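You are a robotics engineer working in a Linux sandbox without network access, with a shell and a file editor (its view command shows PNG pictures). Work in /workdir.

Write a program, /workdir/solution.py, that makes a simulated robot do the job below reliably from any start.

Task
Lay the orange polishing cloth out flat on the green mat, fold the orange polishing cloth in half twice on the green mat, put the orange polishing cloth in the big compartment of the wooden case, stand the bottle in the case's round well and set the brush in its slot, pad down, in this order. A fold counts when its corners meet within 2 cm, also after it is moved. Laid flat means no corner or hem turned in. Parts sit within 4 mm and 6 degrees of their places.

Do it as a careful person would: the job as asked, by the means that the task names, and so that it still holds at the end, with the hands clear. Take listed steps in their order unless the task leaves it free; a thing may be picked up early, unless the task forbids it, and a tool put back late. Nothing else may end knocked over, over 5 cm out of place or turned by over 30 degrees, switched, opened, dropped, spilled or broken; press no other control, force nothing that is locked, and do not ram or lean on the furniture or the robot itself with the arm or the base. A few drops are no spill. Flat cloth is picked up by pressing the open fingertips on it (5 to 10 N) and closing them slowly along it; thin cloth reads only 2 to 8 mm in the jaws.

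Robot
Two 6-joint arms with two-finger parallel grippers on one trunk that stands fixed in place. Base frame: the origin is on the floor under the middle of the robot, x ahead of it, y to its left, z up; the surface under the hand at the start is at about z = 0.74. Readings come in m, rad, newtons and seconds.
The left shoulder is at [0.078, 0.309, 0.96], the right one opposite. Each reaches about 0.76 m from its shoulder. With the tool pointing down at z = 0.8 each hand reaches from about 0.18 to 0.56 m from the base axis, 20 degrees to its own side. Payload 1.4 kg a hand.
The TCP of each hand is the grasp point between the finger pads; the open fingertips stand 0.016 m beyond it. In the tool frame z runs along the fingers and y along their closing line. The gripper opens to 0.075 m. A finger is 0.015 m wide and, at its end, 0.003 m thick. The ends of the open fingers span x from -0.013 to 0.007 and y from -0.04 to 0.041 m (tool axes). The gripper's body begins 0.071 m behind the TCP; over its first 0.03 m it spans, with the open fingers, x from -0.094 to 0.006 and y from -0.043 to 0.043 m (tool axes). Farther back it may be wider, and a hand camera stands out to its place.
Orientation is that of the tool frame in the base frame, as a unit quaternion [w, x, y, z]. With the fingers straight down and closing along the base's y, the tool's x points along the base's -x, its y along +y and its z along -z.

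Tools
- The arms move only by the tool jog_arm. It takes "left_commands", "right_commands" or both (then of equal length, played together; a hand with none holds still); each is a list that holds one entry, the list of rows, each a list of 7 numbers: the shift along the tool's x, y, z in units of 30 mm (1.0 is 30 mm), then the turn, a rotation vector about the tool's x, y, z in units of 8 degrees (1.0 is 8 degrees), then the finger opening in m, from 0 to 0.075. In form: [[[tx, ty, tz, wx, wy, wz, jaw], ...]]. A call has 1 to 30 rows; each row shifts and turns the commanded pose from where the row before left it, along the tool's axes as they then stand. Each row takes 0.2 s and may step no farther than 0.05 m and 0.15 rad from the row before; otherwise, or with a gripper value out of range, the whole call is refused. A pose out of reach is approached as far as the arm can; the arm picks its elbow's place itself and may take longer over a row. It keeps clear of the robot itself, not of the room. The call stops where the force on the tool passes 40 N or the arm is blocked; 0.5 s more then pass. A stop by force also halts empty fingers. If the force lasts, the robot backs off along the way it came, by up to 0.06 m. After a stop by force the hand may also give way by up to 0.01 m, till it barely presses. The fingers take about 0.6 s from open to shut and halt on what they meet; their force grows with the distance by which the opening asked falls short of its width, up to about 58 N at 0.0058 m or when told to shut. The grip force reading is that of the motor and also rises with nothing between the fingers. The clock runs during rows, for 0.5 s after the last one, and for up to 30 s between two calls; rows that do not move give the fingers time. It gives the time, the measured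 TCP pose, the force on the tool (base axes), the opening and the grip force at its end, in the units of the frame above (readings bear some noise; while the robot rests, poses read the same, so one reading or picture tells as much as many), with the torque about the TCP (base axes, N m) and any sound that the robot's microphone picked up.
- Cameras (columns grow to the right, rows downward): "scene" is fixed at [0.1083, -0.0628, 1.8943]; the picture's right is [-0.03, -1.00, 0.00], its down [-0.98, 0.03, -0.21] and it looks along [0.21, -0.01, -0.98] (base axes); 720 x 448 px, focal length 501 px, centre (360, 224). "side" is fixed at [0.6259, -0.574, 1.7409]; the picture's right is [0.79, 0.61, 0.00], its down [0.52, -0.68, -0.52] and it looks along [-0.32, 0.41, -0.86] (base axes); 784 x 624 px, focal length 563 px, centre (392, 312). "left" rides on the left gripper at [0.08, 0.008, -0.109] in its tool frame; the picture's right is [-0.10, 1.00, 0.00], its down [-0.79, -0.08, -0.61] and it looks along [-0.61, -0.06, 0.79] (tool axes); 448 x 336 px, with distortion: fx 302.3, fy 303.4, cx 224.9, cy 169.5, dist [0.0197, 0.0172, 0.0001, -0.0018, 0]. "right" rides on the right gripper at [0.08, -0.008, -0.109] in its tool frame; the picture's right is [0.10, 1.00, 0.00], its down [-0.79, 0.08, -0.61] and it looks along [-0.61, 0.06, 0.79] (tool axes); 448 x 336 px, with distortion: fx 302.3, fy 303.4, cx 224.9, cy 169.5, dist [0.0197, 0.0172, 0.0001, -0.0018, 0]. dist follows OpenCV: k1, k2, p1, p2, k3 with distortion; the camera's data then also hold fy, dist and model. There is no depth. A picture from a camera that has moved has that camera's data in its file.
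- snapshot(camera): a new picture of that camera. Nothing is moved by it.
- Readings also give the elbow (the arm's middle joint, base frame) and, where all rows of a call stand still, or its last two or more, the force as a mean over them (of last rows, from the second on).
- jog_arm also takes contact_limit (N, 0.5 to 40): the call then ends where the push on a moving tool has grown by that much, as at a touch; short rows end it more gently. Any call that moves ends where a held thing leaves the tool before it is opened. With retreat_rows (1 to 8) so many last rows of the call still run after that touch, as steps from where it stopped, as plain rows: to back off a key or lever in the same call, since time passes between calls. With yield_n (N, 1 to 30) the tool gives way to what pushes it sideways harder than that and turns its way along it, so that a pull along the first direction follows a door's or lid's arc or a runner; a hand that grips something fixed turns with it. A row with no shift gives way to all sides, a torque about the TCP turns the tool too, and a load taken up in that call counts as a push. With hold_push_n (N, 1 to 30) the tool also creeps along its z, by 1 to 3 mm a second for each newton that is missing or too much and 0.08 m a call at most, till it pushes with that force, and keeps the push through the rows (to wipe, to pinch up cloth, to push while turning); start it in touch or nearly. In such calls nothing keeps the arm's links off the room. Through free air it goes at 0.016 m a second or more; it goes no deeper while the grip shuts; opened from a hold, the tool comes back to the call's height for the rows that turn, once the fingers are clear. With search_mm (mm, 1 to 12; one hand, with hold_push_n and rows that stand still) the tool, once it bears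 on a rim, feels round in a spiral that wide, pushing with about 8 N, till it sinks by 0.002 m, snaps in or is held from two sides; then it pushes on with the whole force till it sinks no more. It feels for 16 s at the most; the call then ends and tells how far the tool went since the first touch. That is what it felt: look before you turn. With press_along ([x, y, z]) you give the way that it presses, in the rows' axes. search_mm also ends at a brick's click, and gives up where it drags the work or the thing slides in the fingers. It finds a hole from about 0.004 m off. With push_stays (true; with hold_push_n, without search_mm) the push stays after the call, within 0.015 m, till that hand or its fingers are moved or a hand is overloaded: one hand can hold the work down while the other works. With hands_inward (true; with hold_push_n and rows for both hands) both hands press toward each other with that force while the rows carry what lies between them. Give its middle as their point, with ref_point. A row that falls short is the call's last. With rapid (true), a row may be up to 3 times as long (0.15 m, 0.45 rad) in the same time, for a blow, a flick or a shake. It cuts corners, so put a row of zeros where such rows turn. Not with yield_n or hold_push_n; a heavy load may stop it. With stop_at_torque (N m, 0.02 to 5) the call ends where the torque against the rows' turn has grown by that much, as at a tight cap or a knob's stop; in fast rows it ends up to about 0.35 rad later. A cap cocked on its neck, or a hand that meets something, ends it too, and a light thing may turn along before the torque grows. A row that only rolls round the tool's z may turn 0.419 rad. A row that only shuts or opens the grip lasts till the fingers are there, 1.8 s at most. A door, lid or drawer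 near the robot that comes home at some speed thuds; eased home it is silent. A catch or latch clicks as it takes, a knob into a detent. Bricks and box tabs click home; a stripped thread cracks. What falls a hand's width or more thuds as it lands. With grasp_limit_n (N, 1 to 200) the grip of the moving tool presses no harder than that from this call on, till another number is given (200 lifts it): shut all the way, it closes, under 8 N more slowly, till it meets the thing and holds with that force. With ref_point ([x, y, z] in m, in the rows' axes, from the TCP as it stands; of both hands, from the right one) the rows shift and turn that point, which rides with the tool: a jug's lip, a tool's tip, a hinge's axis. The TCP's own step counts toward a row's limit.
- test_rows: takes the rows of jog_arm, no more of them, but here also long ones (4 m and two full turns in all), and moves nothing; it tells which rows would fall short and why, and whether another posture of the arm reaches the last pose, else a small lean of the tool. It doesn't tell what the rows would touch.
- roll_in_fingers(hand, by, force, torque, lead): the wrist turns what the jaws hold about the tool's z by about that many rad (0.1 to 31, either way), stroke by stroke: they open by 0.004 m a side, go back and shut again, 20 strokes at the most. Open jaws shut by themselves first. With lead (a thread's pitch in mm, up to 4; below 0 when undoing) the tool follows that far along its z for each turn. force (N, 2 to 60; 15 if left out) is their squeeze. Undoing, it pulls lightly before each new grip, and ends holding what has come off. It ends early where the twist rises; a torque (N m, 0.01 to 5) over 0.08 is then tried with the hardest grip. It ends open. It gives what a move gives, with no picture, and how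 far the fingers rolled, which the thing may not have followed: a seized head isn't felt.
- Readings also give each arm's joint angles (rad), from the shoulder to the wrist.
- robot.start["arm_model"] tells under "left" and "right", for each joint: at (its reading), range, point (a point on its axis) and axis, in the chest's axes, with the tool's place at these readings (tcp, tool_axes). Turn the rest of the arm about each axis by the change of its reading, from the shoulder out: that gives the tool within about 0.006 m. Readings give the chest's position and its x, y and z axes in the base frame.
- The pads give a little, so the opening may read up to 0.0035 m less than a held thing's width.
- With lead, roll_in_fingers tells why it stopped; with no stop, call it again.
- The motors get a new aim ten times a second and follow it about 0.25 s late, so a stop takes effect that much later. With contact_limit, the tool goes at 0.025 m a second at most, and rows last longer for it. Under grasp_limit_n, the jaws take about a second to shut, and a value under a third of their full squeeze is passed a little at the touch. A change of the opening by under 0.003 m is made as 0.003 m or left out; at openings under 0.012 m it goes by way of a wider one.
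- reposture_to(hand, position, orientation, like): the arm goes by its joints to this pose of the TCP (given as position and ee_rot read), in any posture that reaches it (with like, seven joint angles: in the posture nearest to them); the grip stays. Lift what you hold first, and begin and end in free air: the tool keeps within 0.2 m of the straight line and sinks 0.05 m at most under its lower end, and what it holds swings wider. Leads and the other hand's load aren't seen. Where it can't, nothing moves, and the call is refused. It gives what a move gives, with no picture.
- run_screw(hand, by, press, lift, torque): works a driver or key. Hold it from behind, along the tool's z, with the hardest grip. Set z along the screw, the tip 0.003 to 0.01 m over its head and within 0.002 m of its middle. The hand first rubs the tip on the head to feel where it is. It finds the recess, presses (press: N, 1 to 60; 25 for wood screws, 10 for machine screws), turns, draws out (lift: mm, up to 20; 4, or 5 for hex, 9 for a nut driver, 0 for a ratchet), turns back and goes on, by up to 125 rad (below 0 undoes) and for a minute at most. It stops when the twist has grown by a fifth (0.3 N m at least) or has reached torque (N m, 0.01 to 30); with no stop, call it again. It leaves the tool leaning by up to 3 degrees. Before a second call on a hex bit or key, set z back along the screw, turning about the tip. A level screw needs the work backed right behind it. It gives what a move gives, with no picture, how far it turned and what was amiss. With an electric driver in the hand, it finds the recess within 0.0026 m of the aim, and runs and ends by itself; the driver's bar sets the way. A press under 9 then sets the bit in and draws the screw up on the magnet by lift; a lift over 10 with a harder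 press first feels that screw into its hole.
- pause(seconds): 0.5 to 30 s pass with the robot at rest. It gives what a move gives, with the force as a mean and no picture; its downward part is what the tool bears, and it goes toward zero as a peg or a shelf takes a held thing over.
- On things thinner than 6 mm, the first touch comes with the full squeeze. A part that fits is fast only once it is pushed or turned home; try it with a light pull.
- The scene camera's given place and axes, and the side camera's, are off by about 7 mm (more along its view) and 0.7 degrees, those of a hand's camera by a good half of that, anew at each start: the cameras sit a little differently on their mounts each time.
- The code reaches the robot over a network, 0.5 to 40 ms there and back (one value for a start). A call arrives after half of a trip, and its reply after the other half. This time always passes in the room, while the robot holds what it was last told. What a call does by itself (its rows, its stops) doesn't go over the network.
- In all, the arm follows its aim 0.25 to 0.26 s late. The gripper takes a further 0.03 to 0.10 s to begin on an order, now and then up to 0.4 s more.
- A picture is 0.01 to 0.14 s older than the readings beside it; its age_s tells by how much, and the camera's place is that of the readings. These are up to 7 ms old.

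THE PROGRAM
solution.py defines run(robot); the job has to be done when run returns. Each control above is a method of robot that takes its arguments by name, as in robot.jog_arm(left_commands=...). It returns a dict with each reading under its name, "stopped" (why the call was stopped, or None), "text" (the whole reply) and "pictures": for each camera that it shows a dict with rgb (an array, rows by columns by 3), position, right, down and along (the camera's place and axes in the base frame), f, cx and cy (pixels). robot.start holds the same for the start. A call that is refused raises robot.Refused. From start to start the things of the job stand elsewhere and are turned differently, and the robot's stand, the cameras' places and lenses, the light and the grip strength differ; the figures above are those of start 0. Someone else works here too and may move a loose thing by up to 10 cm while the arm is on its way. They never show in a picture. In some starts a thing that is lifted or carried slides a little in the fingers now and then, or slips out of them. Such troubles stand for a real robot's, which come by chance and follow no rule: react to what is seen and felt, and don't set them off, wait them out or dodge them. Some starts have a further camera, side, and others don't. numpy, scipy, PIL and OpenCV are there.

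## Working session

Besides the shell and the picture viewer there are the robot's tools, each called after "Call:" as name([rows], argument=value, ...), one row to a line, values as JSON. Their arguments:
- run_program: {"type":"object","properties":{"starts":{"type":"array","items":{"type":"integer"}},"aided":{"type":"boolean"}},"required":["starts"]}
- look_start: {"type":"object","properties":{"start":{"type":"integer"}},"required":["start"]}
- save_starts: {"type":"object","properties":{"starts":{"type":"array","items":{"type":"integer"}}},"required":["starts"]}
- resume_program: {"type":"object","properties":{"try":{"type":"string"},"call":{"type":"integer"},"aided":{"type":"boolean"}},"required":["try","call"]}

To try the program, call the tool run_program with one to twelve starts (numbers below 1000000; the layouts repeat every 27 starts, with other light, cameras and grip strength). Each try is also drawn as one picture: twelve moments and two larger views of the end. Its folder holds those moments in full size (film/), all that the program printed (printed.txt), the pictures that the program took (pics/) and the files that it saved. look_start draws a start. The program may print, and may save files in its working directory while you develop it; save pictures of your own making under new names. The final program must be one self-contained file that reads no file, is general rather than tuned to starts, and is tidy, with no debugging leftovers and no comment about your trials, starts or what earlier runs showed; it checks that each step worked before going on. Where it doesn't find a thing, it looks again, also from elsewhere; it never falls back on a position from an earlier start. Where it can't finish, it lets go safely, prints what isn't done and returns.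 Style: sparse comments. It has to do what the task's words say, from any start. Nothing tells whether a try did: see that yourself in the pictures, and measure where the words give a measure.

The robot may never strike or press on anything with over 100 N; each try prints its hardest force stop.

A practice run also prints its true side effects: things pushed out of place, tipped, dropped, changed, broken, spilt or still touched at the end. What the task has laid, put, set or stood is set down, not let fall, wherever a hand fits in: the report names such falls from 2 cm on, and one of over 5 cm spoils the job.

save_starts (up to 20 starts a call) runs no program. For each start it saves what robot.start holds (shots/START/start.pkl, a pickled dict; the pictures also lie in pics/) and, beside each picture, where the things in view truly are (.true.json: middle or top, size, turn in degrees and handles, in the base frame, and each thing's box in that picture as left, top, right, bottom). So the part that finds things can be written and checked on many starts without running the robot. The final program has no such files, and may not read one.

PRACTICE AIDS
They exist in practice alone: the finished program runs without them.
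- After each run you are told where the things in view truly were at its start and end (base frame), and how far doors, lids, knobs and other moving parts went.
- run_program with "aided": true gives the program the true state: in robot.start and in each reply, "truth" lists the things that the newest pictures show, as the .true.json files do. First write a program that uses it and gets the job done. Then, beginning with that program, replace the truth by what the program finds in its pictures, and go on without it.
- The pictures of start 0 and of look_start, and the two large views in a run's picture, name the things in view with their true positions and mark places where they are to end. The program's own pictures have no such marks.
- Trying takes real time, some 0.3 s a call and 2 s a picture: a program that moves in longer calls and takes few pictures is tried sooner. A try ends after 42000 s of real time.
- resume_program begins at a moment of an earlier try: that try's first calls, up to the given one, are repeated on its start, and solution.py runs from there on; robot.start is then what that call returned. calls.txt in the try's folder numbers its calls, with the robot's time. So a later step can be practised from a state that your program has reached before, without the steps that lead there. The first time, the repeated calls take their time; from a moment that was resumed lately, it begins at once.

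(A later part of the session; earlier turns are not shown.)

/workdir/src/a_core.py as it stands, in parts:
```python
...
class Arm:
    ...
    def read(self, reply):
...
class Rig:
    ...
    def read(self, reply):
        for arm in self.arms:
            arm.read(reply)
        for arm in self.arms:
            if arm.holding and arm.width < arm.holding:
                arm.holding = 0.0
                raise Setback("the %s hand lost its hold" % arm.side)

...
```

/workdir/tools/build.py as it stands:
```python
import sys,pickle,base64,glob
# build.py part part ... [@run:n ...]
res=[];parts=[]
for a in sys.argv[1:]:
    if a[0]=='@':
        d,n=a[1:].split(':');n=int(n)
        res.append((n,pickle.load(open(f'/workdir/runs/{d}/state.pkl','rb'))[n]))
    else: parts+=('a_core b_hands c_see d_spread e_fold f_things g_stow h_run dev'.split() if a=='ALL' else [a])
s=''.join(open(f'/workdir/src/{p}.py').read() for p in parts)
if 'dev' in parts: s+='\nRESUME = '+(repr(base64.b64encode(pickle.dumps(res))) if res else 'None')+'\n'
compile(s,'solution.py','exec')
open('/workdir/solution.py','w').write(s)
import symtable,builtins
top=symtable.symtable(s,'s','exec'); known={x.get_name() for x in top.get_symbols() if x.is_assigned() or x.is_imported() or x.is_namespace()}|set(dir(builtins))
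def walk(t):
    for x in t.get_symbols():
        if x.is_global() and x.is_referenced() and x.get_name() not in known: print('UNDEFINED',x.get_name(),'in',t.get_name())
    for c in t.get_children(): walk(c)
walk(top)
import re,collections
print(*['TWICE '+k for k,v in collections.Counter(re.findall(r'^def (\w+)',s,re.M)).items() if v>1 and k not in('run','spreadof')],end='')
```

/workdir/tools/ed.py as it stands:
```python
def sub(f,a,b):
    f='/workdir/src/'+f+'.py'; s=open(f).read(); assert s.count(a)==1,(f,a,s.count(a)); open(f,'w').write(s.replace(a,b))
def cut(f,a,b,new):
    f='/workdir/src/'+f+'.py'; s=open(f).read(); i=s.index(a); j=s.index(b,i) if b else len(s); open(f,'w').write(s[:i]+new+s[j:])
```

```bash
cd /workdir && ls && wc -l src/*.py && cat src/a_core.py
```

```text
pics
runs
shots
solution.py
src
src_bak_060
src_bak_108
src_bak_127
src_bak_128
src_bak_136
start0
tools
view
   629 src/a_core.py
   211 src/b_hands.py
   135 src/c_see.py
   335 src/d_spread.py
    98 src/dev.py
   289 src/e_fold.py
    47 src/exp1.py
    36 src/exp10.py
    16 src/exp11.py
    21 src/exp12.py
    22 src/exp13.py
     4 src/exp14.py
    15 src/exp15.py
    21 src/exp16.py
    29 src/exp17.py
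    18 src/exp18.py
     5 src/exp19.py
    19 src/exp2.py
    19 src/exp20.py
    30 src/exp21.py
    27 src/exp22.py
    21 src/exp23.py
    21 src/exp24.py
    40 src/exp25.py
    46 src/exp26.py
    66 src/exp27.py
    49 src/exp28.py
    28 src/exp29.py
    60 src/exp3.py
    33 src/exp30.py
    57 src/exp31.py
    51 src/exp32.py
    11 src/exp33.py
    23 src/exp34.py
    34 src/exp35.py
    27 src/exp36.py
    47 src/exp37.py
    72 src/exp38.py
    37 src/exp4.py
    16 src/exp40.py
    18 src/exp41.py
    30 src/exp42.py
    31 src/exp43.py
    10 src/exp44.py
    36 src/exp45.py
    21 src/exp46.py
    21 src/exp47.py
    20 src/exp48.py
     8 src/exp49.py
    25 src/exp5.py
    38 src/exp50.py
    19 src/exp51.py
    32 src/exp52.py
    12 src/exp53.py
    36 src/exp54.py
    10 src/exp55.py
    64 src/exp56.py
    13 src/exp57.py
    39 src/exp58.py
    25 src/exp59.py
    36 src/exp6.py
     9 src/exp60.py
    19 src/exp61.py
    29 src/exp62.py
    18 src/exp63.py
     5 src/exp64.py
    17 src/exp65.py
    22 src/exp66.py
    28 src/exp7.py
     5 src/exp8.py
    50 src/exp9.py
    49 src/exp_cal.py
   191 src/f_things.py
     4 src/full.py
   237 src/g_stow.py
    32 src/h_run.py
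    31 src/k.py
    45 src/kin0.py
   167 src/old_fold.py
    54 src/x_util.py
  4321 total
"""Spread, fold and pack the polishing cloth, then stow the bottle and the brush."""
import re
from contextlib import suppress
from itertools import chain, product

import cv2
import numpy as np
from scipy import ndimage as ndi
from scipy.optimize import least_squares
from scipy.spatial import ConvexHull
from scipy.spatial.transform import Rotation

TABLE = 0.74
MAT_HALF = np.array([0.15, 0.18])
OPEN = 0.075
TIP = 0.016
UP = np.array([0.0, 0.0, 1.0])
DOWN = np.diag([-1.0, 1.0, -1.0])


class Failed(Exception):
    pass


class Setback(Failed):
    """A step went wrong in a way that another try may mend."""


def must(done, what="a move was cut short"):
    if not done:
        raise Setback(what)


# ---------------------------------------------------------------- geometry

def rot(v):
    return cv2.Rodrigues(np.array(v, float))[0]


def rotvec(R):
    return Rotation.from_matrix(R).as_rotvec()


def norm(v):
    return float(np.linalg.norm(v))


def unit(v):
    v = np.asarray(v, float)
    return v / (np.linalg.norm(v, axis=-1, keepdims=True) + 1e-12)


def heading(v):
    return float(np.arctan2(v[1], v[0]))


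def way(angle):
    return np.array([np.cos(angle), np.sin(angle)])


def wrap(angle, period=2 * np.pi):
    return (angle + period / 2) % period - period / 2


def at(xy, height=0.0):
    return np.array([xy[0], xy[1], TABLE + height])


def tool(yaw, tilt=0.0, lean=0.0):
    """Fingers down, closing across `yaw`; tilt swings them towards `yaw`, lean to its left."""
    return rot([0, 0, yaw]) @ rot([lean, 0, 0]) @ rot([0, -tilt, 0]) @ DOWN


def blend(a, b, t):
    return a[0] + (b[0] - a[0]) * t, a[1] @ rot(rotvec(a[1].T @ b[1]) * t)


class View:
    """A picture with the pose of its camera."""

    def __init__(self, pic):
        self.rgb = np.asarray(pic["rgb"])
        self.pos = np.array(pic["position"], float)
        axes = np.array([pic["right"], pic["down"], pic["along"]], float).T
        self.R = Rotation.from_matrix(axes).as_matrix()
        self.K = np.array([[pic["f"], 0, pic["cx"] - 0.5],
                           [0, pic.get("fy", pic["f"]), pic["cy"] - 0.5], [0, 0, 1]], float)
        self.dist = np.array(pic.get("dist", np.zeros(5)), float)
        self.hidden = np.zeros(self.rgb.shape[:2], np.uint8)

    def hide(self, points):
        hull = cv2.convexHull(np.round(self.project(points)).astype(np.int32))
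        cv2.fillConvexPoly(self.hidden, hull, 1)
        cv2.polylines(self.hidden, [hull], True, 1, 4)

    def tones(self, pixels):
        tones = chroma(self.rgb, 0.6 * pixels) * np.float32([2, 1.5, 1])
        return np.where(self.hidden[..., None], np.nan, tones)

    def rays(self, uv):
        uv = np.asarray(uv, float).reshape(-1, 1, 2)
        flat = cv2.undistortPoints(uv, self.K, self.dist).reshape(-1, 2)
        return unit(np.c_[flat, np.ones(len(flat))])

    def hit(self, uv, height=0.0):
        d = self.rays(uv) @ self.R.T
        return self.pos + d * ((TABLE + height - self.pos[2]) / np.minimum(d[:, 2], -1e-3))[:, None]

    def project(self, points):
        c = (np.asarray(points, float) - self.pos) @ self.R
        z = np.maximum(c[..., 2], 1e-3)
        x, y = np.clip(c[..., 0] / z, -3, 3), np.clip(c[..., 1] / z, -3, 3)
        k1, k2, p1, p2, k3 = self.dist
        r2 = np.minimum(x * x + y * y, 1.5)
        gain = 1 + r2 * (k1 + r2 * (k2 + r2 * k3))
        u = x * gain + 2 * p1 * x * y + p2 * (r2 + 2 * x * x)
        v = y * gain + p1 * (r2 + 2 * y * y) + 2 * p2 * x * y
        uv = np.stack([u * self.K[0, 0] + self.K[0, 2], v * self.K[1, 1] + self.K[1, 2]], -1)
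        uv[c[..., 2] < 1e-3] = -1e4
        return uv

    def sample(self, image, points, fill=0.0):
        """Values of `image` where these 3-D points (a 2-D array of them) appear."""
        uv = self.project(points).astype(np.float32)
        return cv2.remap(image.astype(np.float32), uv[..., 0], uv[..., 1], cv2.INTER_LINEAR,
                         borderValue=(fill,) * 4)


class Grid:
    """A square raster on the table: rows run along x, columns along y."""

    def __init__(self, centre, half, step):
        self.step = step
        self.origin = np.array(centre[:2], float) - half
        n = int(round(2 * half / step)) + 1
        self.xy = self.origin + np.stack(np.mgrid[:n, :n], -1) * step

    def points(self, height=0.0):
        return np.dstack([self.xy, np.full(self.xy.shape[:2], TABLE + height)])

    def cell(self, xy):
        return (np.asarray(xy, float)[..., :2] - self.origin) / self.step

    def value(self, image, xy):
        c = self.cell(xy)
        flat = ndi.map_coordinates(image.astype(np.float32), c.reshape(-1, 2).T, order=1)
        return flat.reshape(c.shape[:-1])


# ---------------------------------------------------------------- arms

REST = np.array([0, 0, np.pi / 2, np.pi / 2, np.pi / 2, 0])
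LOW = np.array([-2.58, -1.53, 0.50, -1.535, 0.035, -2.059])
HIGH = np.array([2.58, 2.05, 3.05, 1.535, 3.106, 2.059])
WRIST = np.array([-0.044, 0, -0.1663])
FINGERTIPS = np.array([[0.0056, -0.0396, TIP], [0.0056, 0.0396, TIP]])
FINGER = [np.array([(x, y, z) for z, low, high, thick in part for x in (low, high) for y in (0, thick)]) for part in (
    ((TIP, -0.013, 0.007, 0.004), (-0.005, -0.02, 0.008, 0.008)),
    ((-0.005, -0.02, 0.008, 0.008), (-0.07, -0.04, 0.02, 0.03)))]
SAG = np.radians([0, 0.033, 0.06, 0.22, 0.2, 0])
STIFFNESS = np.array([80, 80, 80, 10, 10, 10])
PLAY = np.radians([0, 0, 0, 0.08, 0.14, 0])
# base shift and tilt, six joint zeros, camera shift and turn
PRIOR = np.array([0.014, 0.012, 0.003, 0.004, 0.014, 0.012, 0.008, 0.01, 0.035, 0.025, 0.06,
                  0.006, 0.004, 0.007, 0.007, 0.005, 0.005])


class Arm:
    """Kinematics of one arm, as read from the motors and as calibrated against the mat."""

    def __init__(self, side, start):
        self.side = side
        self.sign = s = 1 if side == "left" else -1
        self.base = np.array([0.06, 0.3 * s])
        self.pivots = np.array([[0.06, 0, 0.9191], [0.08, 0, 0.96], [0.08, 0, 1.224], [0.325, 0, 1.284],
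                                [0.3645, 0, 1.21], [0.325, 0, 1.1747]]) + [0, 0.3 * s, 0]
        self.axes = np.array([[0, 0, -s], [0, 1, 0], [0, 1, 0], [0, 1, 0], [s, 0, 0], [0, 0, s]], float)
        self.rest_tcp = np.array([0.281, 0.3 * s, 1.0437])
        self.lens = np.array([0.0802, 0.0078, -0.1102] if s > 0 else [0.0792, -0.0067, -0.1089])
        self.lens_axes = rot(np.radians([-28.45, -31.36, 91.71] if s > 0 else [-30.55, -27.72, 81.04]))
        self.error = np.zeros(len(PRIOR))
        self.jaw = OPEN
        self.holding = 0.0
        self.body = 0.0
        self.read(start)
        self.command = self.reading

    def read(self, reply):
        w, x, y, z = reply[self.side + "_ee_rot"]
        self.reading = (np.array(reply[self.side + "_position"], float),
                        Rotation.from_quat([x, y, z, w]).as_matrix())
        self.q = np.array(reply[self.side + "_joint angles"], float)[[0, 1, 3, 4, 5, 6]]
        self.width = reply[self.side + "_grip_width"]
        self.grip = reply[self.side + "_grasp_force"]
        self.force = np.array(reply.get(self.side + "_mean force", reply[self.side + "_wrist_force"]), float)

    def chain(self, q, R=np.eye(3), t=np.zeros(3)):
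        pivots, axes = np.zeros((6, 3)), np.zeros((6, 3))
        for i, (o, a) in enumerate(zip(self.pivots, self.axes)):
            pivots[i], axes[i] = R @ o + t, R @ a
            turn = rot(a * (q[i] - REST[i]))
            R, t = R @ turn, t + R @ (o - turn @ o)
        return (R @ self.rest_tcp + t, R @ DOWN), pivots, axes

    def joints(self, pose):
        """Joint angles for a pose, and how far each stays inside its range."""
        p, R = pose
        w = p + R @ WRIST - [*self.base, 0.96]
        yaw = np.arctan2(w[1], w[0])
        M = rot([0, 0, -yaw]) @ R @ DOWN
        pitch, swing = np.arctan2(M[0, 2], M[2, 2]), np.arcsin(np.clip(-M[1, 2], -1, 1))
        roll = np.arctan2(M[1, 0], M[1, 1])
        r, z = np.hypot(w[0], w[1]) - 0.02 + 0.074 * np.sin(pitch), w[2] + 0.074 * np.cos(pitch)
        upper, fore = 0.264, np.hypot(0.245, 0.06)
        c = (r * r + z * z - upper ** 2 - fore ** 2) / (2 * upper * fore)
        bend = np.arccos(np.clip(c, -1, 1))
        shoulder = np.arctan2(r, z) - np.arctan2(fore * np.sin(bend), upper + fore * np.cos(bend))
        elbow = bend - np.arctan2(0.245, 0.06)
        s = self.sign
        q = np.array([-s * yaw, shoulder, elbow, pitch - shoulder - elbow, s * swing, s * roll]) + REST
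        slack = q - LOW
        slack[2] = 1.07 * (0.966 - c)
        return q, np.minimum(slack, HIGH - q)

    def true_chain(self, q):
        (p, R), o, a = self.chain(q)
        wrist = p + R @ WRIST
        masses = np.array([1.2, 1.0, 0.45, 0.4, 0.35, 0.75])
        centres = np.array([(o[1] + o[2]) / 2, (o[2] + o[3]) / 2, o[3], (o[3] + wrist) / 2, wrist,
                            p + R @ [-0.035, 0, -0.09]])
        load = np.zeros(6)
        for i, first in ((1, 0), (2, 1), (3, 3), (4, 4)):
            arm = masses[first:] @ (centres[first:] - o[i])
            load[i] = 9.81 * (a[i, 1] * arm[0] - a[i, 0] * arm[1])
        e = self.error
        tilt = rot([e[3], e[4], 0])
        q = q + e[5:11] + SAG * load + PLAY * np.tanh(load / 0.1)
        return self.chain(q, tilt, e[:3] + self.pivots[0] - tilt @ self.pivots[0])

    def true(self, pose):
        """Where the tool really is when the motors read `pose`."""
        q = self.joints(pose)[0]
        (p0, R0), (p1, R1) = self.chain(q)[0], self.true_chain(q)[0]
        return p1 + pose[0] - p0, R1 @ rot(rotvec(R0.T @ pose[1]))

    def nominal(self, pose):
        guess = pose
        for _ in range(3):
            p, R = self.true(guess)
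            guess = guess[0] + pose[0] - p, rot(rotvec(pose[1] @ R.T @ guess[1]))
        return guess

    def margin(self, pose):
        rough = self.joints(pose)[1].min()
        return self.joints(self.nominal(pose))[1].min() if -0.2 < rough < 0.35 else rough

    @property
    def pose(self):
        return self.true(self.reading)

    @property
    def aim(self):
        return self.true(self.command)

    def pressing(self, pose, newtons, point=(0, 0, TIP)):
        """The command under which this point of the tool at `pose` bears straight down with this force."""
        q = self.joints(self.nominal(pose))[0]
        (p, R), o, a = self.chain(q)
        return self.chain(q - newtons * np.cross(a, p + R @ point - o)[:, 2] / STIFFNESS)[0]

    def bearing(self, xy):
        return heading(np.asarray(xy)[:2] - self.base)

    def camera(self, pose):
        e = self.error
        return pose[0] + pose[1] @ (self.lens + e[11:14]), pose[1] @ self.lens_axes @ rot(e[14:])

    def place(self, view):
        """Gives a hand picture the true pose of its camera."""
        if not hasattr(view, "reading"):
            R = view.R @ self.lens_axes.T
            view.reading = (view.pos - R @ self.lens, R)
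        view.tool = self.true(view.reading)
        view.pos, view.R = self.camera(view.tool)
        return view

    def calibrate(self, views, mat):
        edges = [(v, v.rays(uv)) for v in views for uv in [mat_edge(v)] if len(uv) > 10]
        tips = find_fingertips(views)
        if len(edges) < 4:
            return False
        loose = np.linalg.inv(np.diag(np.repeat([0.0004, 0.0012], 3) ** 2))
        for k in range(12):
            H, g = np.diag(1 / PRIOR ** 2), -self.error / PRIOR ** 2
            misses = []
            for view, rays in edges:
                self.place(view)
                r, J = mat.misfit(view.pos, view.R, rays)
                misses.append(np.abs(r))
                _, o, a = self.true_chain(self.joints(view.reading)[0])
                o, a = np.vstack([o[0], o[0], o]), np.vstack([np.eye(3)[:2], a])
                T = np.zeros((6, len(PRIOR)))
                T[:3, :3], T[:3, 3:11], T[3:, 3:11] = np.eye(3), np.cross(a, view.pos - o).T, a.T
                T[:3, 11:14], T[3:, 14:] = view.tool[1], view.R
                Jw = J / (1.44 * (1 + (r / max(1.0, 30 * 0.5 ** k)) ** 2))[:, None]
                keep = T.T @ loose @ np.linalg.inv(loose + J.T @ Jw)
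                H += keep @ J.T @ Jw @ T
                g -= keep @ Jw.T @ r
            for tip, ray in zip(FINGERTIPS, tips):
                axes = self.lens_axes @ rot(self.error[14:])
                c = axes.T @ (tip - self.lens - self.error[11:14])
                P = np.array([[1, 0, -c[0] / c[2]], [0, 1, -c[1] / c[2]]]) / c[2] / 0.0018
                J = np.zeros((2, len(PRIOR)))
                J[:, 11:14], J[:, 14:] = -P @ axes.T, P @ np.cross(np.eye(3), c)
                r = (c[:2] / c[2] - ray[:2] / ray[2]) / 0.0018
                w = 1 / (1 + (norm(r) / max(4.0, 100 * 0.5 ** k)) ** 2)
                H += w * J.T @ J
                g -= w * J.T @ r
            self.error = self.error + np.linalg.solve(H, g)
        for view in views:
            self.place(view)
        self.fit = np.median(np.concatenate(misses))
        return self.fit < 0.8


def find_fingertips(views):
    light = np.median([v.rgb.astype(np.float32).sum(2) for v in views], 0)
    found = []
    for left in (90, 250):
        patch = light[85:190, left:left + 110]
        dark = cv2.resize(patch, None, fx=4, fy=4) < np.percentile(patch, [3, 60]).mean()
        v, u = np.nonzero(largest(dark))
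        top = v < v.min() + 6
        found.append([(u[top].mean() + 0.5) / 4 - 0.5 + left, v.min() / 4 + 84.5])
    return views[0].rays(found)


def largest(mask):
    labels, count = ndi.label(mask)
    return labels == np.argmax(np.bincount(labels[mask])) if count else mask


# ---------------------------------------------------------------- the mat

def greenness(rgb, blur=0.8):
    im = cv2.GaussianBlur(rgb.astype(np.float32), (0, 0), blur)
    light = im.sum(2) + 10
    green = (im[..., 1] - im[..., 0]) / light
    return green, light, (green > 0.03) & (im[..., 1] > im[..., 2]) & (light > 120)


def chroma(rgb, blur=0.7):
    """Redness, yellowness and brightness, all as logarithms."""
    log = np.log(cv2.GaussianBlur(rgb.astype(np.float32), (0, 0), blur) + 4)
    return np.dstack([log[..., 0] - log[..., 1], log[..., 1] - log[..., 2], log[..., 0]])


def mat_edge(view):
    """Sub-pixel points where the mat meets the bare table."""
    green, light, mask = greenness(view.rgb)
    mask = cv2.morphologyEx(mask.astype(np.uint8), cv2.MORPH_OPEN, np.ones((3, 3), np.uint8))
    steps = np.arange(-5, 5.01, 0.5)
    found = [np.zeros((0, 2))]
    for c in cv2.findContours(mask, cv2.RETR_EXTERNAL, cv2.CHAIN_APPROX_NONE)[0]:
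        if cv2.contourArea(c) < 300:
            continue
        c = c[:, 0].astype(float)
        t = unit(np.roll(c, -4, 0) - np.roll(c, 4, 0))
        out = np.c_[-t[:, 1], t[:, 0]]
        P = c[:, None] + out[:, None] * steps[:, None]
        G, L = (ndi.map_coordinates(a, [P[..., 1], P[..., 0]], order=1) for a in (green, light))
        good = (G[:, 0] > 0.05) & (G[:, -1] < -0.04) & (G[:, -1] > -0.19) & (L.min(1) > 0.65 * L[:, 0])
        D = G * L
        f = (D - D[:, -1:]) / (D[:, :1] - D[:, -1:] + 1e-6)
        i, n = np.maximum(np.argmax(f < 0.5, 1), 1), np.arange(len(c))
        k = steps[i - 1] + 0.5 * (f[n, i - 1] - 0.5) / (f[n, i - 1] - f[n, i] + 1e-6)
        found.append((c + out * k[:, None])[good][::3])
    return np.vstack(found)


class Mat:
    """The mat is the common reference of all cameras and both arms."""

    def __init__(self, centre, yaw):
        self.centre, self.yaw = np.array(centre, float), yaw
        self.R = rot([0, 0, yaw])

    def point(self, x, y):
        return self.centre + self.R[:2, :2] @ [x, y]

    def local(self, xy):
        return (np.asarray(xy)[..., :2] - self.centre) @ self.R[:2, :2]

    def misfit(self, pos, R, rays):
        """Miss of each ray from the nearest edge, in pixels, and its slope by a twist of the camera."""
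        d = rays @ R.T
        P = pos + d * ((TABLE - pos[2]) / np.minimum(d[:, 2], -1e-3))[:, None]
        local = self.local(P)
        over = np.abs(local) - MAT_HALF
        axis, n = np.argmax(over, 1), np.arange(len(P))
        out, along = self.R.T[axis] * np.sign(local[n, axis])[:, None], self.R.T[1 - axis]
        m = np.cross(P - out * over[n, axis][:, None] - pos, along)
        far = np.linalg.norm(m, axis=1, keepdims=True)
        scale = 302 * np.sign((m * out).sum(1))[:, None]
        return (m * d * scale / far).sum(1), np.c_[np.cross(d, along), np.cross(d, m)] * scale / far

    def table_colour(self, views):
        grid = Grid(self.centre, 0.3, 0.004)
        over = (np.abs(self.local(grid.xy)) - MAT_HALF).max(-1)
        ring = (over > 0.015) & (over < 0.08) & (self.local(grid.xy)[..., 0] > -0.1)
        seen = np.vstack([v.sample(chroma(v.rgb), grid.points(), np.nan)[ring] for v in views])
        seen = seen[np.isfinite(seen[:, 0])]
        return np.median(seen[(seen[:, 0] > 0.08) & (seen[:, 0] < 0.42) & (seen[:, 2] > 4.3)], 0)

    def table_edge(self, views):
        """The x of the table's near edge: where the colour of the bare strip before the mat ends."""
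        xs = -MAT_HALF[0] - np.arange(0.012, 0.12, 0.001)
        points = np.array([[at(self.point(x, y)) for y in np.arange(-0.25, 0.2, 0.005)] for x in xs])
        found = []
        for view in views:
            tones = view.sample(chroma(view.rgb), points)
            bare = np.abs(tones[0] - self.table_colour([view])).sum(-1) < 0.5
            found += list(xs[np.argmax(np.abs(tones - tones[0]).sum(-1) > 0.45, 0)][bare])
        return float(np.median(found))

    def align(self, view):
        """Corrects the pose of a fixed camera."""
        rays = view.rays(mat_edge(view))
        if len(rays) < 30:
            return
        pos, R, x = view.pos, view.R, np.zeros(6)
        sigma = np.repeat([0.012, 0.012], 3)
        for k in range(10):
            r, J = self.misfit(pos + x[:3], rot(x[3:]) @ R, rays)
            Jw = J / (0.3 * (1 + (r / max(0.4, 10 * 0.5 ** k)) ** 2))[:, None]
            x -= np.linalg.solve(J.T @ Jw + np.diag(1 / sigma ** 2), Jw.T @ r + x / sigma ** 2)
        view.pos, view.R = pos + x[:3], rot(x[3:]) @ R


def find_mat(views):
    fits = []
    for view in views:
        grid = Grid([0.5, 0.0], 0.6, 0.004)
        seen = largest(ndi.binary_opening(view.sample(greenness(view.rgb)[2], grid.points()) > 0.5))
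        if seen.sum() * grid.step ** 2 < 0.5 * 4 * MAT_HALF.prod():
            continue
        centre, size, angle = cv2.minAreaRect(grid.xy[seen].astype(np.float32))
        if np.abs(np.sort(size) - 2 * MAT_HALF).max() < 0.025:
            yaw = np.radians(angle) + (np.pi / 2 if size[0] > size[1] else 0)
            fits.append([*centre, wrap(yaw, np.pi)])
    if fits:
        x, y, yaw = np.mean(fits, 0)
        return Mat([x, y], yaw)
    return None


# ---------------------------------------------------------------- motion

class Rig:
    """Both arms and all cameras, in the frame that the mat defines."""

    def __init__(self, robot):
        self.robot = robot
        self.left, self.right = self.arms = [Arm(side, robot.start) for side in ("left", "right")]
        self.fixed = {name: None for name in ("scene", "side") if name in robot.start["pictures"]}
        self.mat = self.edge = self.case = None
        self.wood = {}
        self.obstacles = []
        self.curl = 0.003

    def other(self, arm):
        return self.left if arm is self.right else self.right

    def read(self, reply):
        for arm in self.arms:
            arm.read(reply)
        for arm in self.arms:
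            if arm.holding and arm.width < arm.holding:
                arm.holding = 0.0
                raise Setback("the %s hand lost its hold" % arm.side)

    def jog(self, steps, **options):
        """Plays the first steps in one call; returns how many are behind it, and why it ended early if it did."""
        rows, done, after = {arm: [] for arm in steps[0]}, 0, []
        while done < len(steps) and len(after) < 30:
            parts = 1
            for arm, ((p, R), _) in steps[done].items():
                p0, R0 = arm.command
                parts = max(parts, np.ceil(max(norm(p - p0) / 0.048, norm(rotvec(R0.T @ R)) / 0.145)))
            for arm, (pose, arm.jaw) in steps[done].items():
                (p0, R0), (p, R) = arm.command, blend(arm.command, pose, 1 / parts)
                row = np.r_[R0.T @ (p - p0) / 0.03, np.degrees(rotvec(R0.T @ R)) / 8]
                rows[arm].append([*np.where(np.abs(row) < 1e-6, 0, row).tolist(), float(arm.jaw)])
                arm.command = p, R
            done += parts == 1
            after.append((done, {arm: arm.command for arm in rows}))
        reply = self.robot.jog_arm(**{arm.side + "_commands": [rows[arm]] for arm in rows}, **options)
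        halt = reply["stopped"] or "".join(re.findall(r".*out of reach.*", reply["text"]))
        if halt:
            row = re.search(r"row (\d+)", halt)
            done, poses = after[min(int(row.group(1)), len(after)) - 1 if row else -1]
            for arm in rows:
                arm.read(reply)
                arm.command = arm.reading if reply["stopped"] or arm.side + " hand" in halt else poses[arm]
                arm.astray = True
        self.read(reply)
        return done, halt

    def send(self, plan, **options):
        """Plays lists of (nominal pose, jaw); returns whether all of it was carried out, or very nearly."""
        steps = [{arm: own[min(i, len(own) - 1)] for arm, own in plan.items()}
                 for i in range(max(len(own) for own in plan.values()))]
        halts = 0
        while steps:
            done, halt = self.jog(steps, **options)
            if halt:
                halts += 1
                short = [float(metres) for metres in re.findall(r"short by ([\d.]+) m", halt)]
                if halts > 6 or "left the tool" not in halt and max(short, default=1) > 0.02:
                    return False
                done = done if short else max(done - 1, 0)
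            steps = steps[done:]
        return True

    def move(self, goals, speed=0.2, jaw=None, rest=0, **options):
        """Takes each arm through its list of true poses, all in step, on straight lines."""
        goals = {arm: [poses] if isinstance(poses, tuple) else poses for arm, poses in goals.items()}
        plan = {arm: [] for arm in goals}
        last = {arm: arm.aim for arm in goals}
        for i in range(max(len(poses) for poses in goals.values())):
            ends = {arm: poses[min(i, len(poses) - 1)] for arm, poses in goals.items()}
            count = max(max(norm(ends[a][0] - last[a][0]) / (0.2 * min(speed, 0.21)),
                            norm(rotvec(last[a][1].T @ ends[a][1])) / min(0.125, speed)) for a in goals)
            count = max(1, int(np.ceil(count)))
            for arm in goals:
                width = arm.jaw if jaw is None else jaw
                plan[arm] += [(arm.nominal(blend(last[arm], ends[arm], (k + 1) / count)), width)
                              for k in range(count)]
            last = ends
        for steps in plan.values():
            steps += steps[-1:] * rest
        return self.send(plan, **options)

    def swing(self, goals, jaw=None, rest=1):
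        """Like move, but through free air by the joints, so that no pose on the way is out of reach."""
        spans = {arm: (arm.joints(arm.command)[0], arm.joints(arm.nominal(pose))[0]) for arm, pose in goals.items()}
        count = 1
        for arm, (q0, q1) in spans.items():
            poses = [arm.chain(q0 + (q1 - q0) * t)[0] for t in np.linspace(0, 1, 9)]
            for (p0, R0), (p1, R1) in zip(poses, poses[1:]):
                count = max(count, int(np.ceil(8 * max(norm(p1 - p0) / 0.045, norm(rotvec(R0.T @ R1)) / 0.14))))
        plan = {}
        for arm, (q0, q1) in spans.items():
            q1 = np.clip(q1, LOW + 0.02, HIGH - 0.02)
            plan[arm] = [(arm.chain(q0 + (q1 - q0) * min(k + 1, count) / count)[0], arm.jaw if jaw is None else jaw)
                         for k in range(count + rest)]
        return self.send(plan)

    def grip(self, arms, jaw, rows=1, **options):
        return self.send({arm: [(arm.command, arm.jaw + (jaw - arm.jaw) * (k + 1) / rows) for k in range(rows)]
                          for arm in arms}, **options)

    def look(self, camera):
        name = camera.side if isinstance(camera, Arm) else camera
        view = View(self.robot.snapshot(camera=name)["pictures"][name])
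        view.wood = self.wood.get(name)
        if isinstance(camera, Arm):
            camera.place(view)
            view.hidden[262:, 70:] = 1
            for side, part in product((1, -1), FINGER):
                view.hide(view.tool[0] + ((part + [0, camera.width / 2, 0]) * [1, side, 1]) @ view.tool[1].T)
        elif self.fixed[name] is not None:
            view.pos, view.R = self.fixed[name]
        return view

    def overview(self):
        return [self.look(name) for name in self.fixed]

    def home(self, arm):
        return np.array([0.27, 0.42 * arm.sign, 0.98]), tool(0.45 * arm.sign, 0.1)

    def park(self, *arms):
        """A halted call leaves the commanded pose in doubt; at home it is set anew."""
        arms = arms or self.arms
        if self.swing({arm: self.home(arm) for arm in arms}):
            for arm in (arm for arm in arms if arm.astray):
                x, y, z, w = Rotation.from_matrix(arm.command[1]).as_quat()
                with suppress(self.robot.Refused):
                    self.read(self.robot.reposture_to(hand=arm.side, position=arm.command[0].tolist(),
                                                      orientation=[w, x, y, z], like=np.insert(arm.q, 2, 0).tolist()))
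                    arm.astray = False

    def survey_poses(self, arm, count):
        """Well spread poses from which the hand camera sees the edges of the mat."""
        options = []
        for yaw, tilt, lean, far in product(np.linspace(-1.2, 1.2, 9), np.linspace(-0.4, 0.5, 6),
                                            (-0.35, 0, 0.35), (0.33, 0.40, 0.47)):
            R = tool(arm.bearing(self.mat.centre) + yaw, tilt, lean)
            sight = R @ unit([-0.4, 0, 0.9])
            p = at(self.mat.centre) - far * sight - R @ arm.lens
            q, slack = arm.joints((p, R))
            if slack.min() > 0.1 and sight[2] < -0.6 and p[2] > 0.9 and p[0] > 0.24 and p[1] * arm.sign > -0.14:
                options.append((q * [2, 1.5, 1.5, 1, 1.5, 0.7], (p, R)))
        chosen = [min(options, key=lambda o: o[0][5])]
        while len(chosen) < count:
            chosen.append(max(options, key=lambda o: min(norm(o[0] - c[0]) for c in chosen)))
        return [pose for _, pose in sorted(chosen, key=lambda o: o[0][5])]

    def calibrate(self):
        self.park()
        views = self.overview()
        self.mat = find_mat(views)
        for name, view in zip(self.fixed, views):
            self.mat.align(view)
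            self.fixed[name] = view.pos, view.R
            self.wood[name] = self.mat.table_colour([view])
        self.edge = self.mat.table_edge(views)
        for arm in self.arms:
            views = []
            for count in (8, 13):
                for pose in self.survey_poses(arm, count):
                    self.swing({arm: pose})
                    views.append(self.look(arm))
                if arm.calibrate(views, self.mat):
                    break
            else:
                raise Failed("the %s hand's camera does not agree with the mat" % arm.side)
            self.wood[arm.side] = self.mat.table_colour(views)
            self.park(arm)
```

```bash
cd /workdir && python3 - <<'E'
exec(open('tools/ed.py').read())
sub('a_core', "        self.body = 0.0\n        self.read(start)", "        self.body = 0.0\n        self.astray = False\n        self.read(start)")
E
cat src/dev.py src/exp57.py src/h_run.py; python3 tools/build.py ALL exp57 @149_start9:262 @149_start4:485 @149_start21:157
```

```text
# ---- DEV
import pickle, base64, time as _time
np.set_printoptions(precision=3, suppress=True, linewidth=170)
import builtins
def print(*a, **k):
    with open('log.txt', 'a') as f: builtins.print(*a, file=f, **k)
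LIMIT = 600
class Spy:
    def __init__(s, robot):
        s.r = robot; s.start = robot.start; s.Refused = robot.Refused; s.truth = {}; s.n = 0; s.t = 0
        s.note(robot.start)
    def note(s, r):
        for x in r.get('truth', []): s.truth[x['name']] = x
        s.t = r.get('time', s.t)
    def __getattr__(s, k):
        def f(**kw):
            if s.t > LIMIT: raise Failed('dev limit')
            r = getattr(s.r, k)(**kw); s.n += 1; s.note(r)
            if k == 'jog_arm':
                for l in r['text'].split('\n'):
                    if 'out of reach' in l: print('   !', s.n, l[:170])
                if r['stopped'] and 'contact_limit' not in kw: print('   ! stopped', s.n, r['stopped'][11:90], [f.name for f in __import__('traceback').extract_stack()][-5:-2], r['left_wrist_force'], r['right_wrist_force'], r['left_position'], r['right_position'])
            return r
        return f
def tru(rig, P):
    P = np.array(P, float); m = np.array(rig.robot.truth['green mat']['top'])
    P[..., :2] = (P[..., :2] - m[:2]) @ rig.mat.R[:2, :2].T + rig.mat.centre
    return P
def own(rig): return tru(rig, rig.robot.truth['orange polishing cloth']['own_corners'])
def mm(v): return np.round(np.asarray(v) * 1000).astype(int).tolist()
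_states = {}
def checkpoint(rig, **extra):
    _states[rig.robot.n] = dict(mat=(rig.mat.centre, rig.mat.yaw), fixed=rig.fixed, wood=rig.wood, obstacles=rig.obstacles, case=rig.case and (rig.case.p, rig.case.R), extra=extra, truth=dict(rig.robot.truth),
        arms=[(a.error, a.command, a.jaw, a.holding, a.body) for a in rig.arms])
    pickle.dump(_states, open('state.pkl', 'wb'))
def say(rig, what, look=False, **extra):
    if look: keep(rig, what, rig.overview()[::-1])
    checkpoint(rig, **extra)
    t = rig.robot.truth.get('orange polishing cloth')
    if t is None or what in ('over', 'stowed', 'cal'): print('[%d %.0fs] %s' % (rig.robot.n, rig.robot.t, what)); return
    print('[%d %.0fs] %s open %.2f top %d' % (rig.robot.n, rig.robot.t, what, t['lies_open'], 1000 * (t['top_z'] - TABLE)),
          str(mm(own(rig) - at(rig.mat.centre))).replace(' ', ''), 'w', mm([a.width * 10 for a in rig.arms]))
    if t['top_z'] < 0.7: raise Failed('fell')
def begin(robot):
    rig = Rig(Spy(robot))
    if RESUME:
        now = np.r_[rig.left.reading[0], rig.right.reading[0]]
        def off(z):
            a, b = z[1]['truth'].get('orange polishing cloth'), rig.robot.truth.get('orange polishing cloth')
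            return norm(np.r_[z[1]['arms'][0][1][0], z[1]['arms'][1][1][0]] - now) + (norm(np.array(a['own_corners']) - b['own_corners']) if b else 0)
        n, s = min(pickle.loads(base64.b64decode(RESUME)), key=off)
        if 'orange polishing cloth' not in rig.robot.truth:
            rig.robot.snapshot(camera='scene'); n, s = min(pickle.loads(base64.b64decode(RESUME)), key=off); n += 1
        rig.mat = Mat(*s['mat']); rig.fixed = s['fixed']; rig.robot.n = n
        rig.robot.truth = {**s['truth'], **rig.robot.truth}
        for a, z in zip(rig.arms, s['arms']): a.error, a.command, a.jaw, a.holding, a.body = z
        rig.wood, rig.obstacles = s['wood'], s['obstacles']
        rig.extra = s['extra']; rig.edge = -0.185
        if s.get('case'): rig.case = Case(*s['case'])
        if not any(a.holding for a in rig.arms) and all(tip(a)[2] > 0.15 for a in rig.arms):
            for a in rig.arms: a.astray = True
            rig.park()
    else:
        rig.calibrate(); say(rig, 'cal')
    return rig
real_run = run
def spreadof(rig):
    c = own(rig); return '%d/%d' % (mm(np.linalg.norm(c[:, None, :2] - c[:, :2], axis=2).max()), mm(np.linalg.norm(c[:, None] - c, axis=2).max()))
def run(robot):
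    try: main(robot)
    except Exception:
        import traceback; print('EXC', traceback.format_exc().strip().split('\n')[-1], [(f.name, f.lineno) for f in traceback.extract_tb(__import__('sys').exc_info()[2])][1:-2])
_data = []; _moved = []
def keep(rig, label, views, **extra):
    t = rig.robot.truth.get('orange polishing cloth')
    _data.append(dict(label=label, n=rig.robot.n, views=[dict(v.__dict__) for v in views], mat=(rig.mat.centre, rig.mat.yaw), own=own(rig) if t else None,
                      truth=dict(rig.robot.truth), tips=[tip(a) if a.holding else None for a in rig.arms], **extra))
    pickle.dump(_data[-1], open('d%03d.pkl' % len(_data), 'wb'))
def tell(rig, what, thing, view=None):
    name = {'Bottle': 'cleaner bottle', 'Brush': 'record brush', 'Case': 'wooden case'}[type(thing).__name__]
    t = rig.robot.truth.get(name)
    if view is not None: keep(rig, what, [view], thing=(type(thing).__name__, thing.p, thing.R))
    if t is None: print('  [%d] %s %s' % (rig.robot.n, what, name), mm(thing.p), 's%.2f' % thing.score); return
    c = thing.p + thing.R[:, 2] * {'Bottle': 0.049, 'Brush': 0.015, 'Case': 0.018}[type(thing).__name__]
    T = tru(rig, t['centre'])
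    cs = rig.robot.truth.get('wooden case')
    print('  [%d] %-9s %-6s err %s s%.2f tilt %.1f/%s yaw %.1f/%s' % (rig.robot.n, what, name.split()[-1], np.round((c - T) * 1000, 1), thing.score, np.degrees(np.arccos(min(1, thing.R[2, 2]))), t['tilt'],
          np.degrees(heading(thing.R[:, 0]) - rig.mat.yaw), t['yaw'] + 90), 'in case', mm(np.array(t['centre']) - [*cs['centre'][:2], TABLE]) if cs else '')
def shot(rig, arm, label): keep(rig, label, [rig.look(arm)])
def all3(rig, label, third='side'):
    for cam in (rig.left, rig.right, third if third in rig.fixed else 'scene'): shot(rig, cam, label)
def closeups(rig, what):
    rig.park(); views = rig.overview()[::-1]
    c = at(tru(rig, rig.robot.truth['orange polishing cloth']['centre']))
    keep(rig, what, views + [inspect(rig, rig.left, c, 0.17)])
    rig.park(); say(rig, what)
def main(robot):
    global LIMIT
    LIMIT = 3000
    rig = begin(robot)
    locate_case(rig); rig.park()
    shape = survey(rig)
    if shape.fits(FLAT, 0.02):
        shape = advance(rig, fold_once, shape, FLAT)
    if shape.fits(STRIP, 0.02):
        shape = advance(rig, fold_twice, shape, STRIP)
    if shape.fits(SQUARE, 0.02):
        advance(rig, pack, shape, SQUARE)
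        say(rig, 'PACKED %s %s' % (is_packed(rig), spreadof(rig)))


# ---------------------------------------------------------------- the job

def job(rig):
    """Yields what is still to be done, before each step."""
    yield "the cloth, the bottle and the brush"
    rig.calibrate()
    locate_case(rig)
    say(rig, 'cal')  # DEV
    fold_and_pack(rig)
    yield "the bottle and the brush"
    stow(rig, Bottle)
    yield "the brush"
    stow(rig, Brush)
    yield "the bottle"
    if not is_stowed(rig, Bottle):
        stow(rig, Bottle)
    yield "the cloth"
    must(is_packed(rig), "it no longer lies folded in the case")


def run(robot):
    rig, left_over = Rig(robot), None
    try:
        for left_over in job(rig):
            pass
        print("The cloth, the bottle and the brush are in the case.")
    except (Failed, robot.Refused) as trouble:
        print("Not put away: %s (%s)." % (left_over, trouble))
        put_down(rig)
    rig.park()
```

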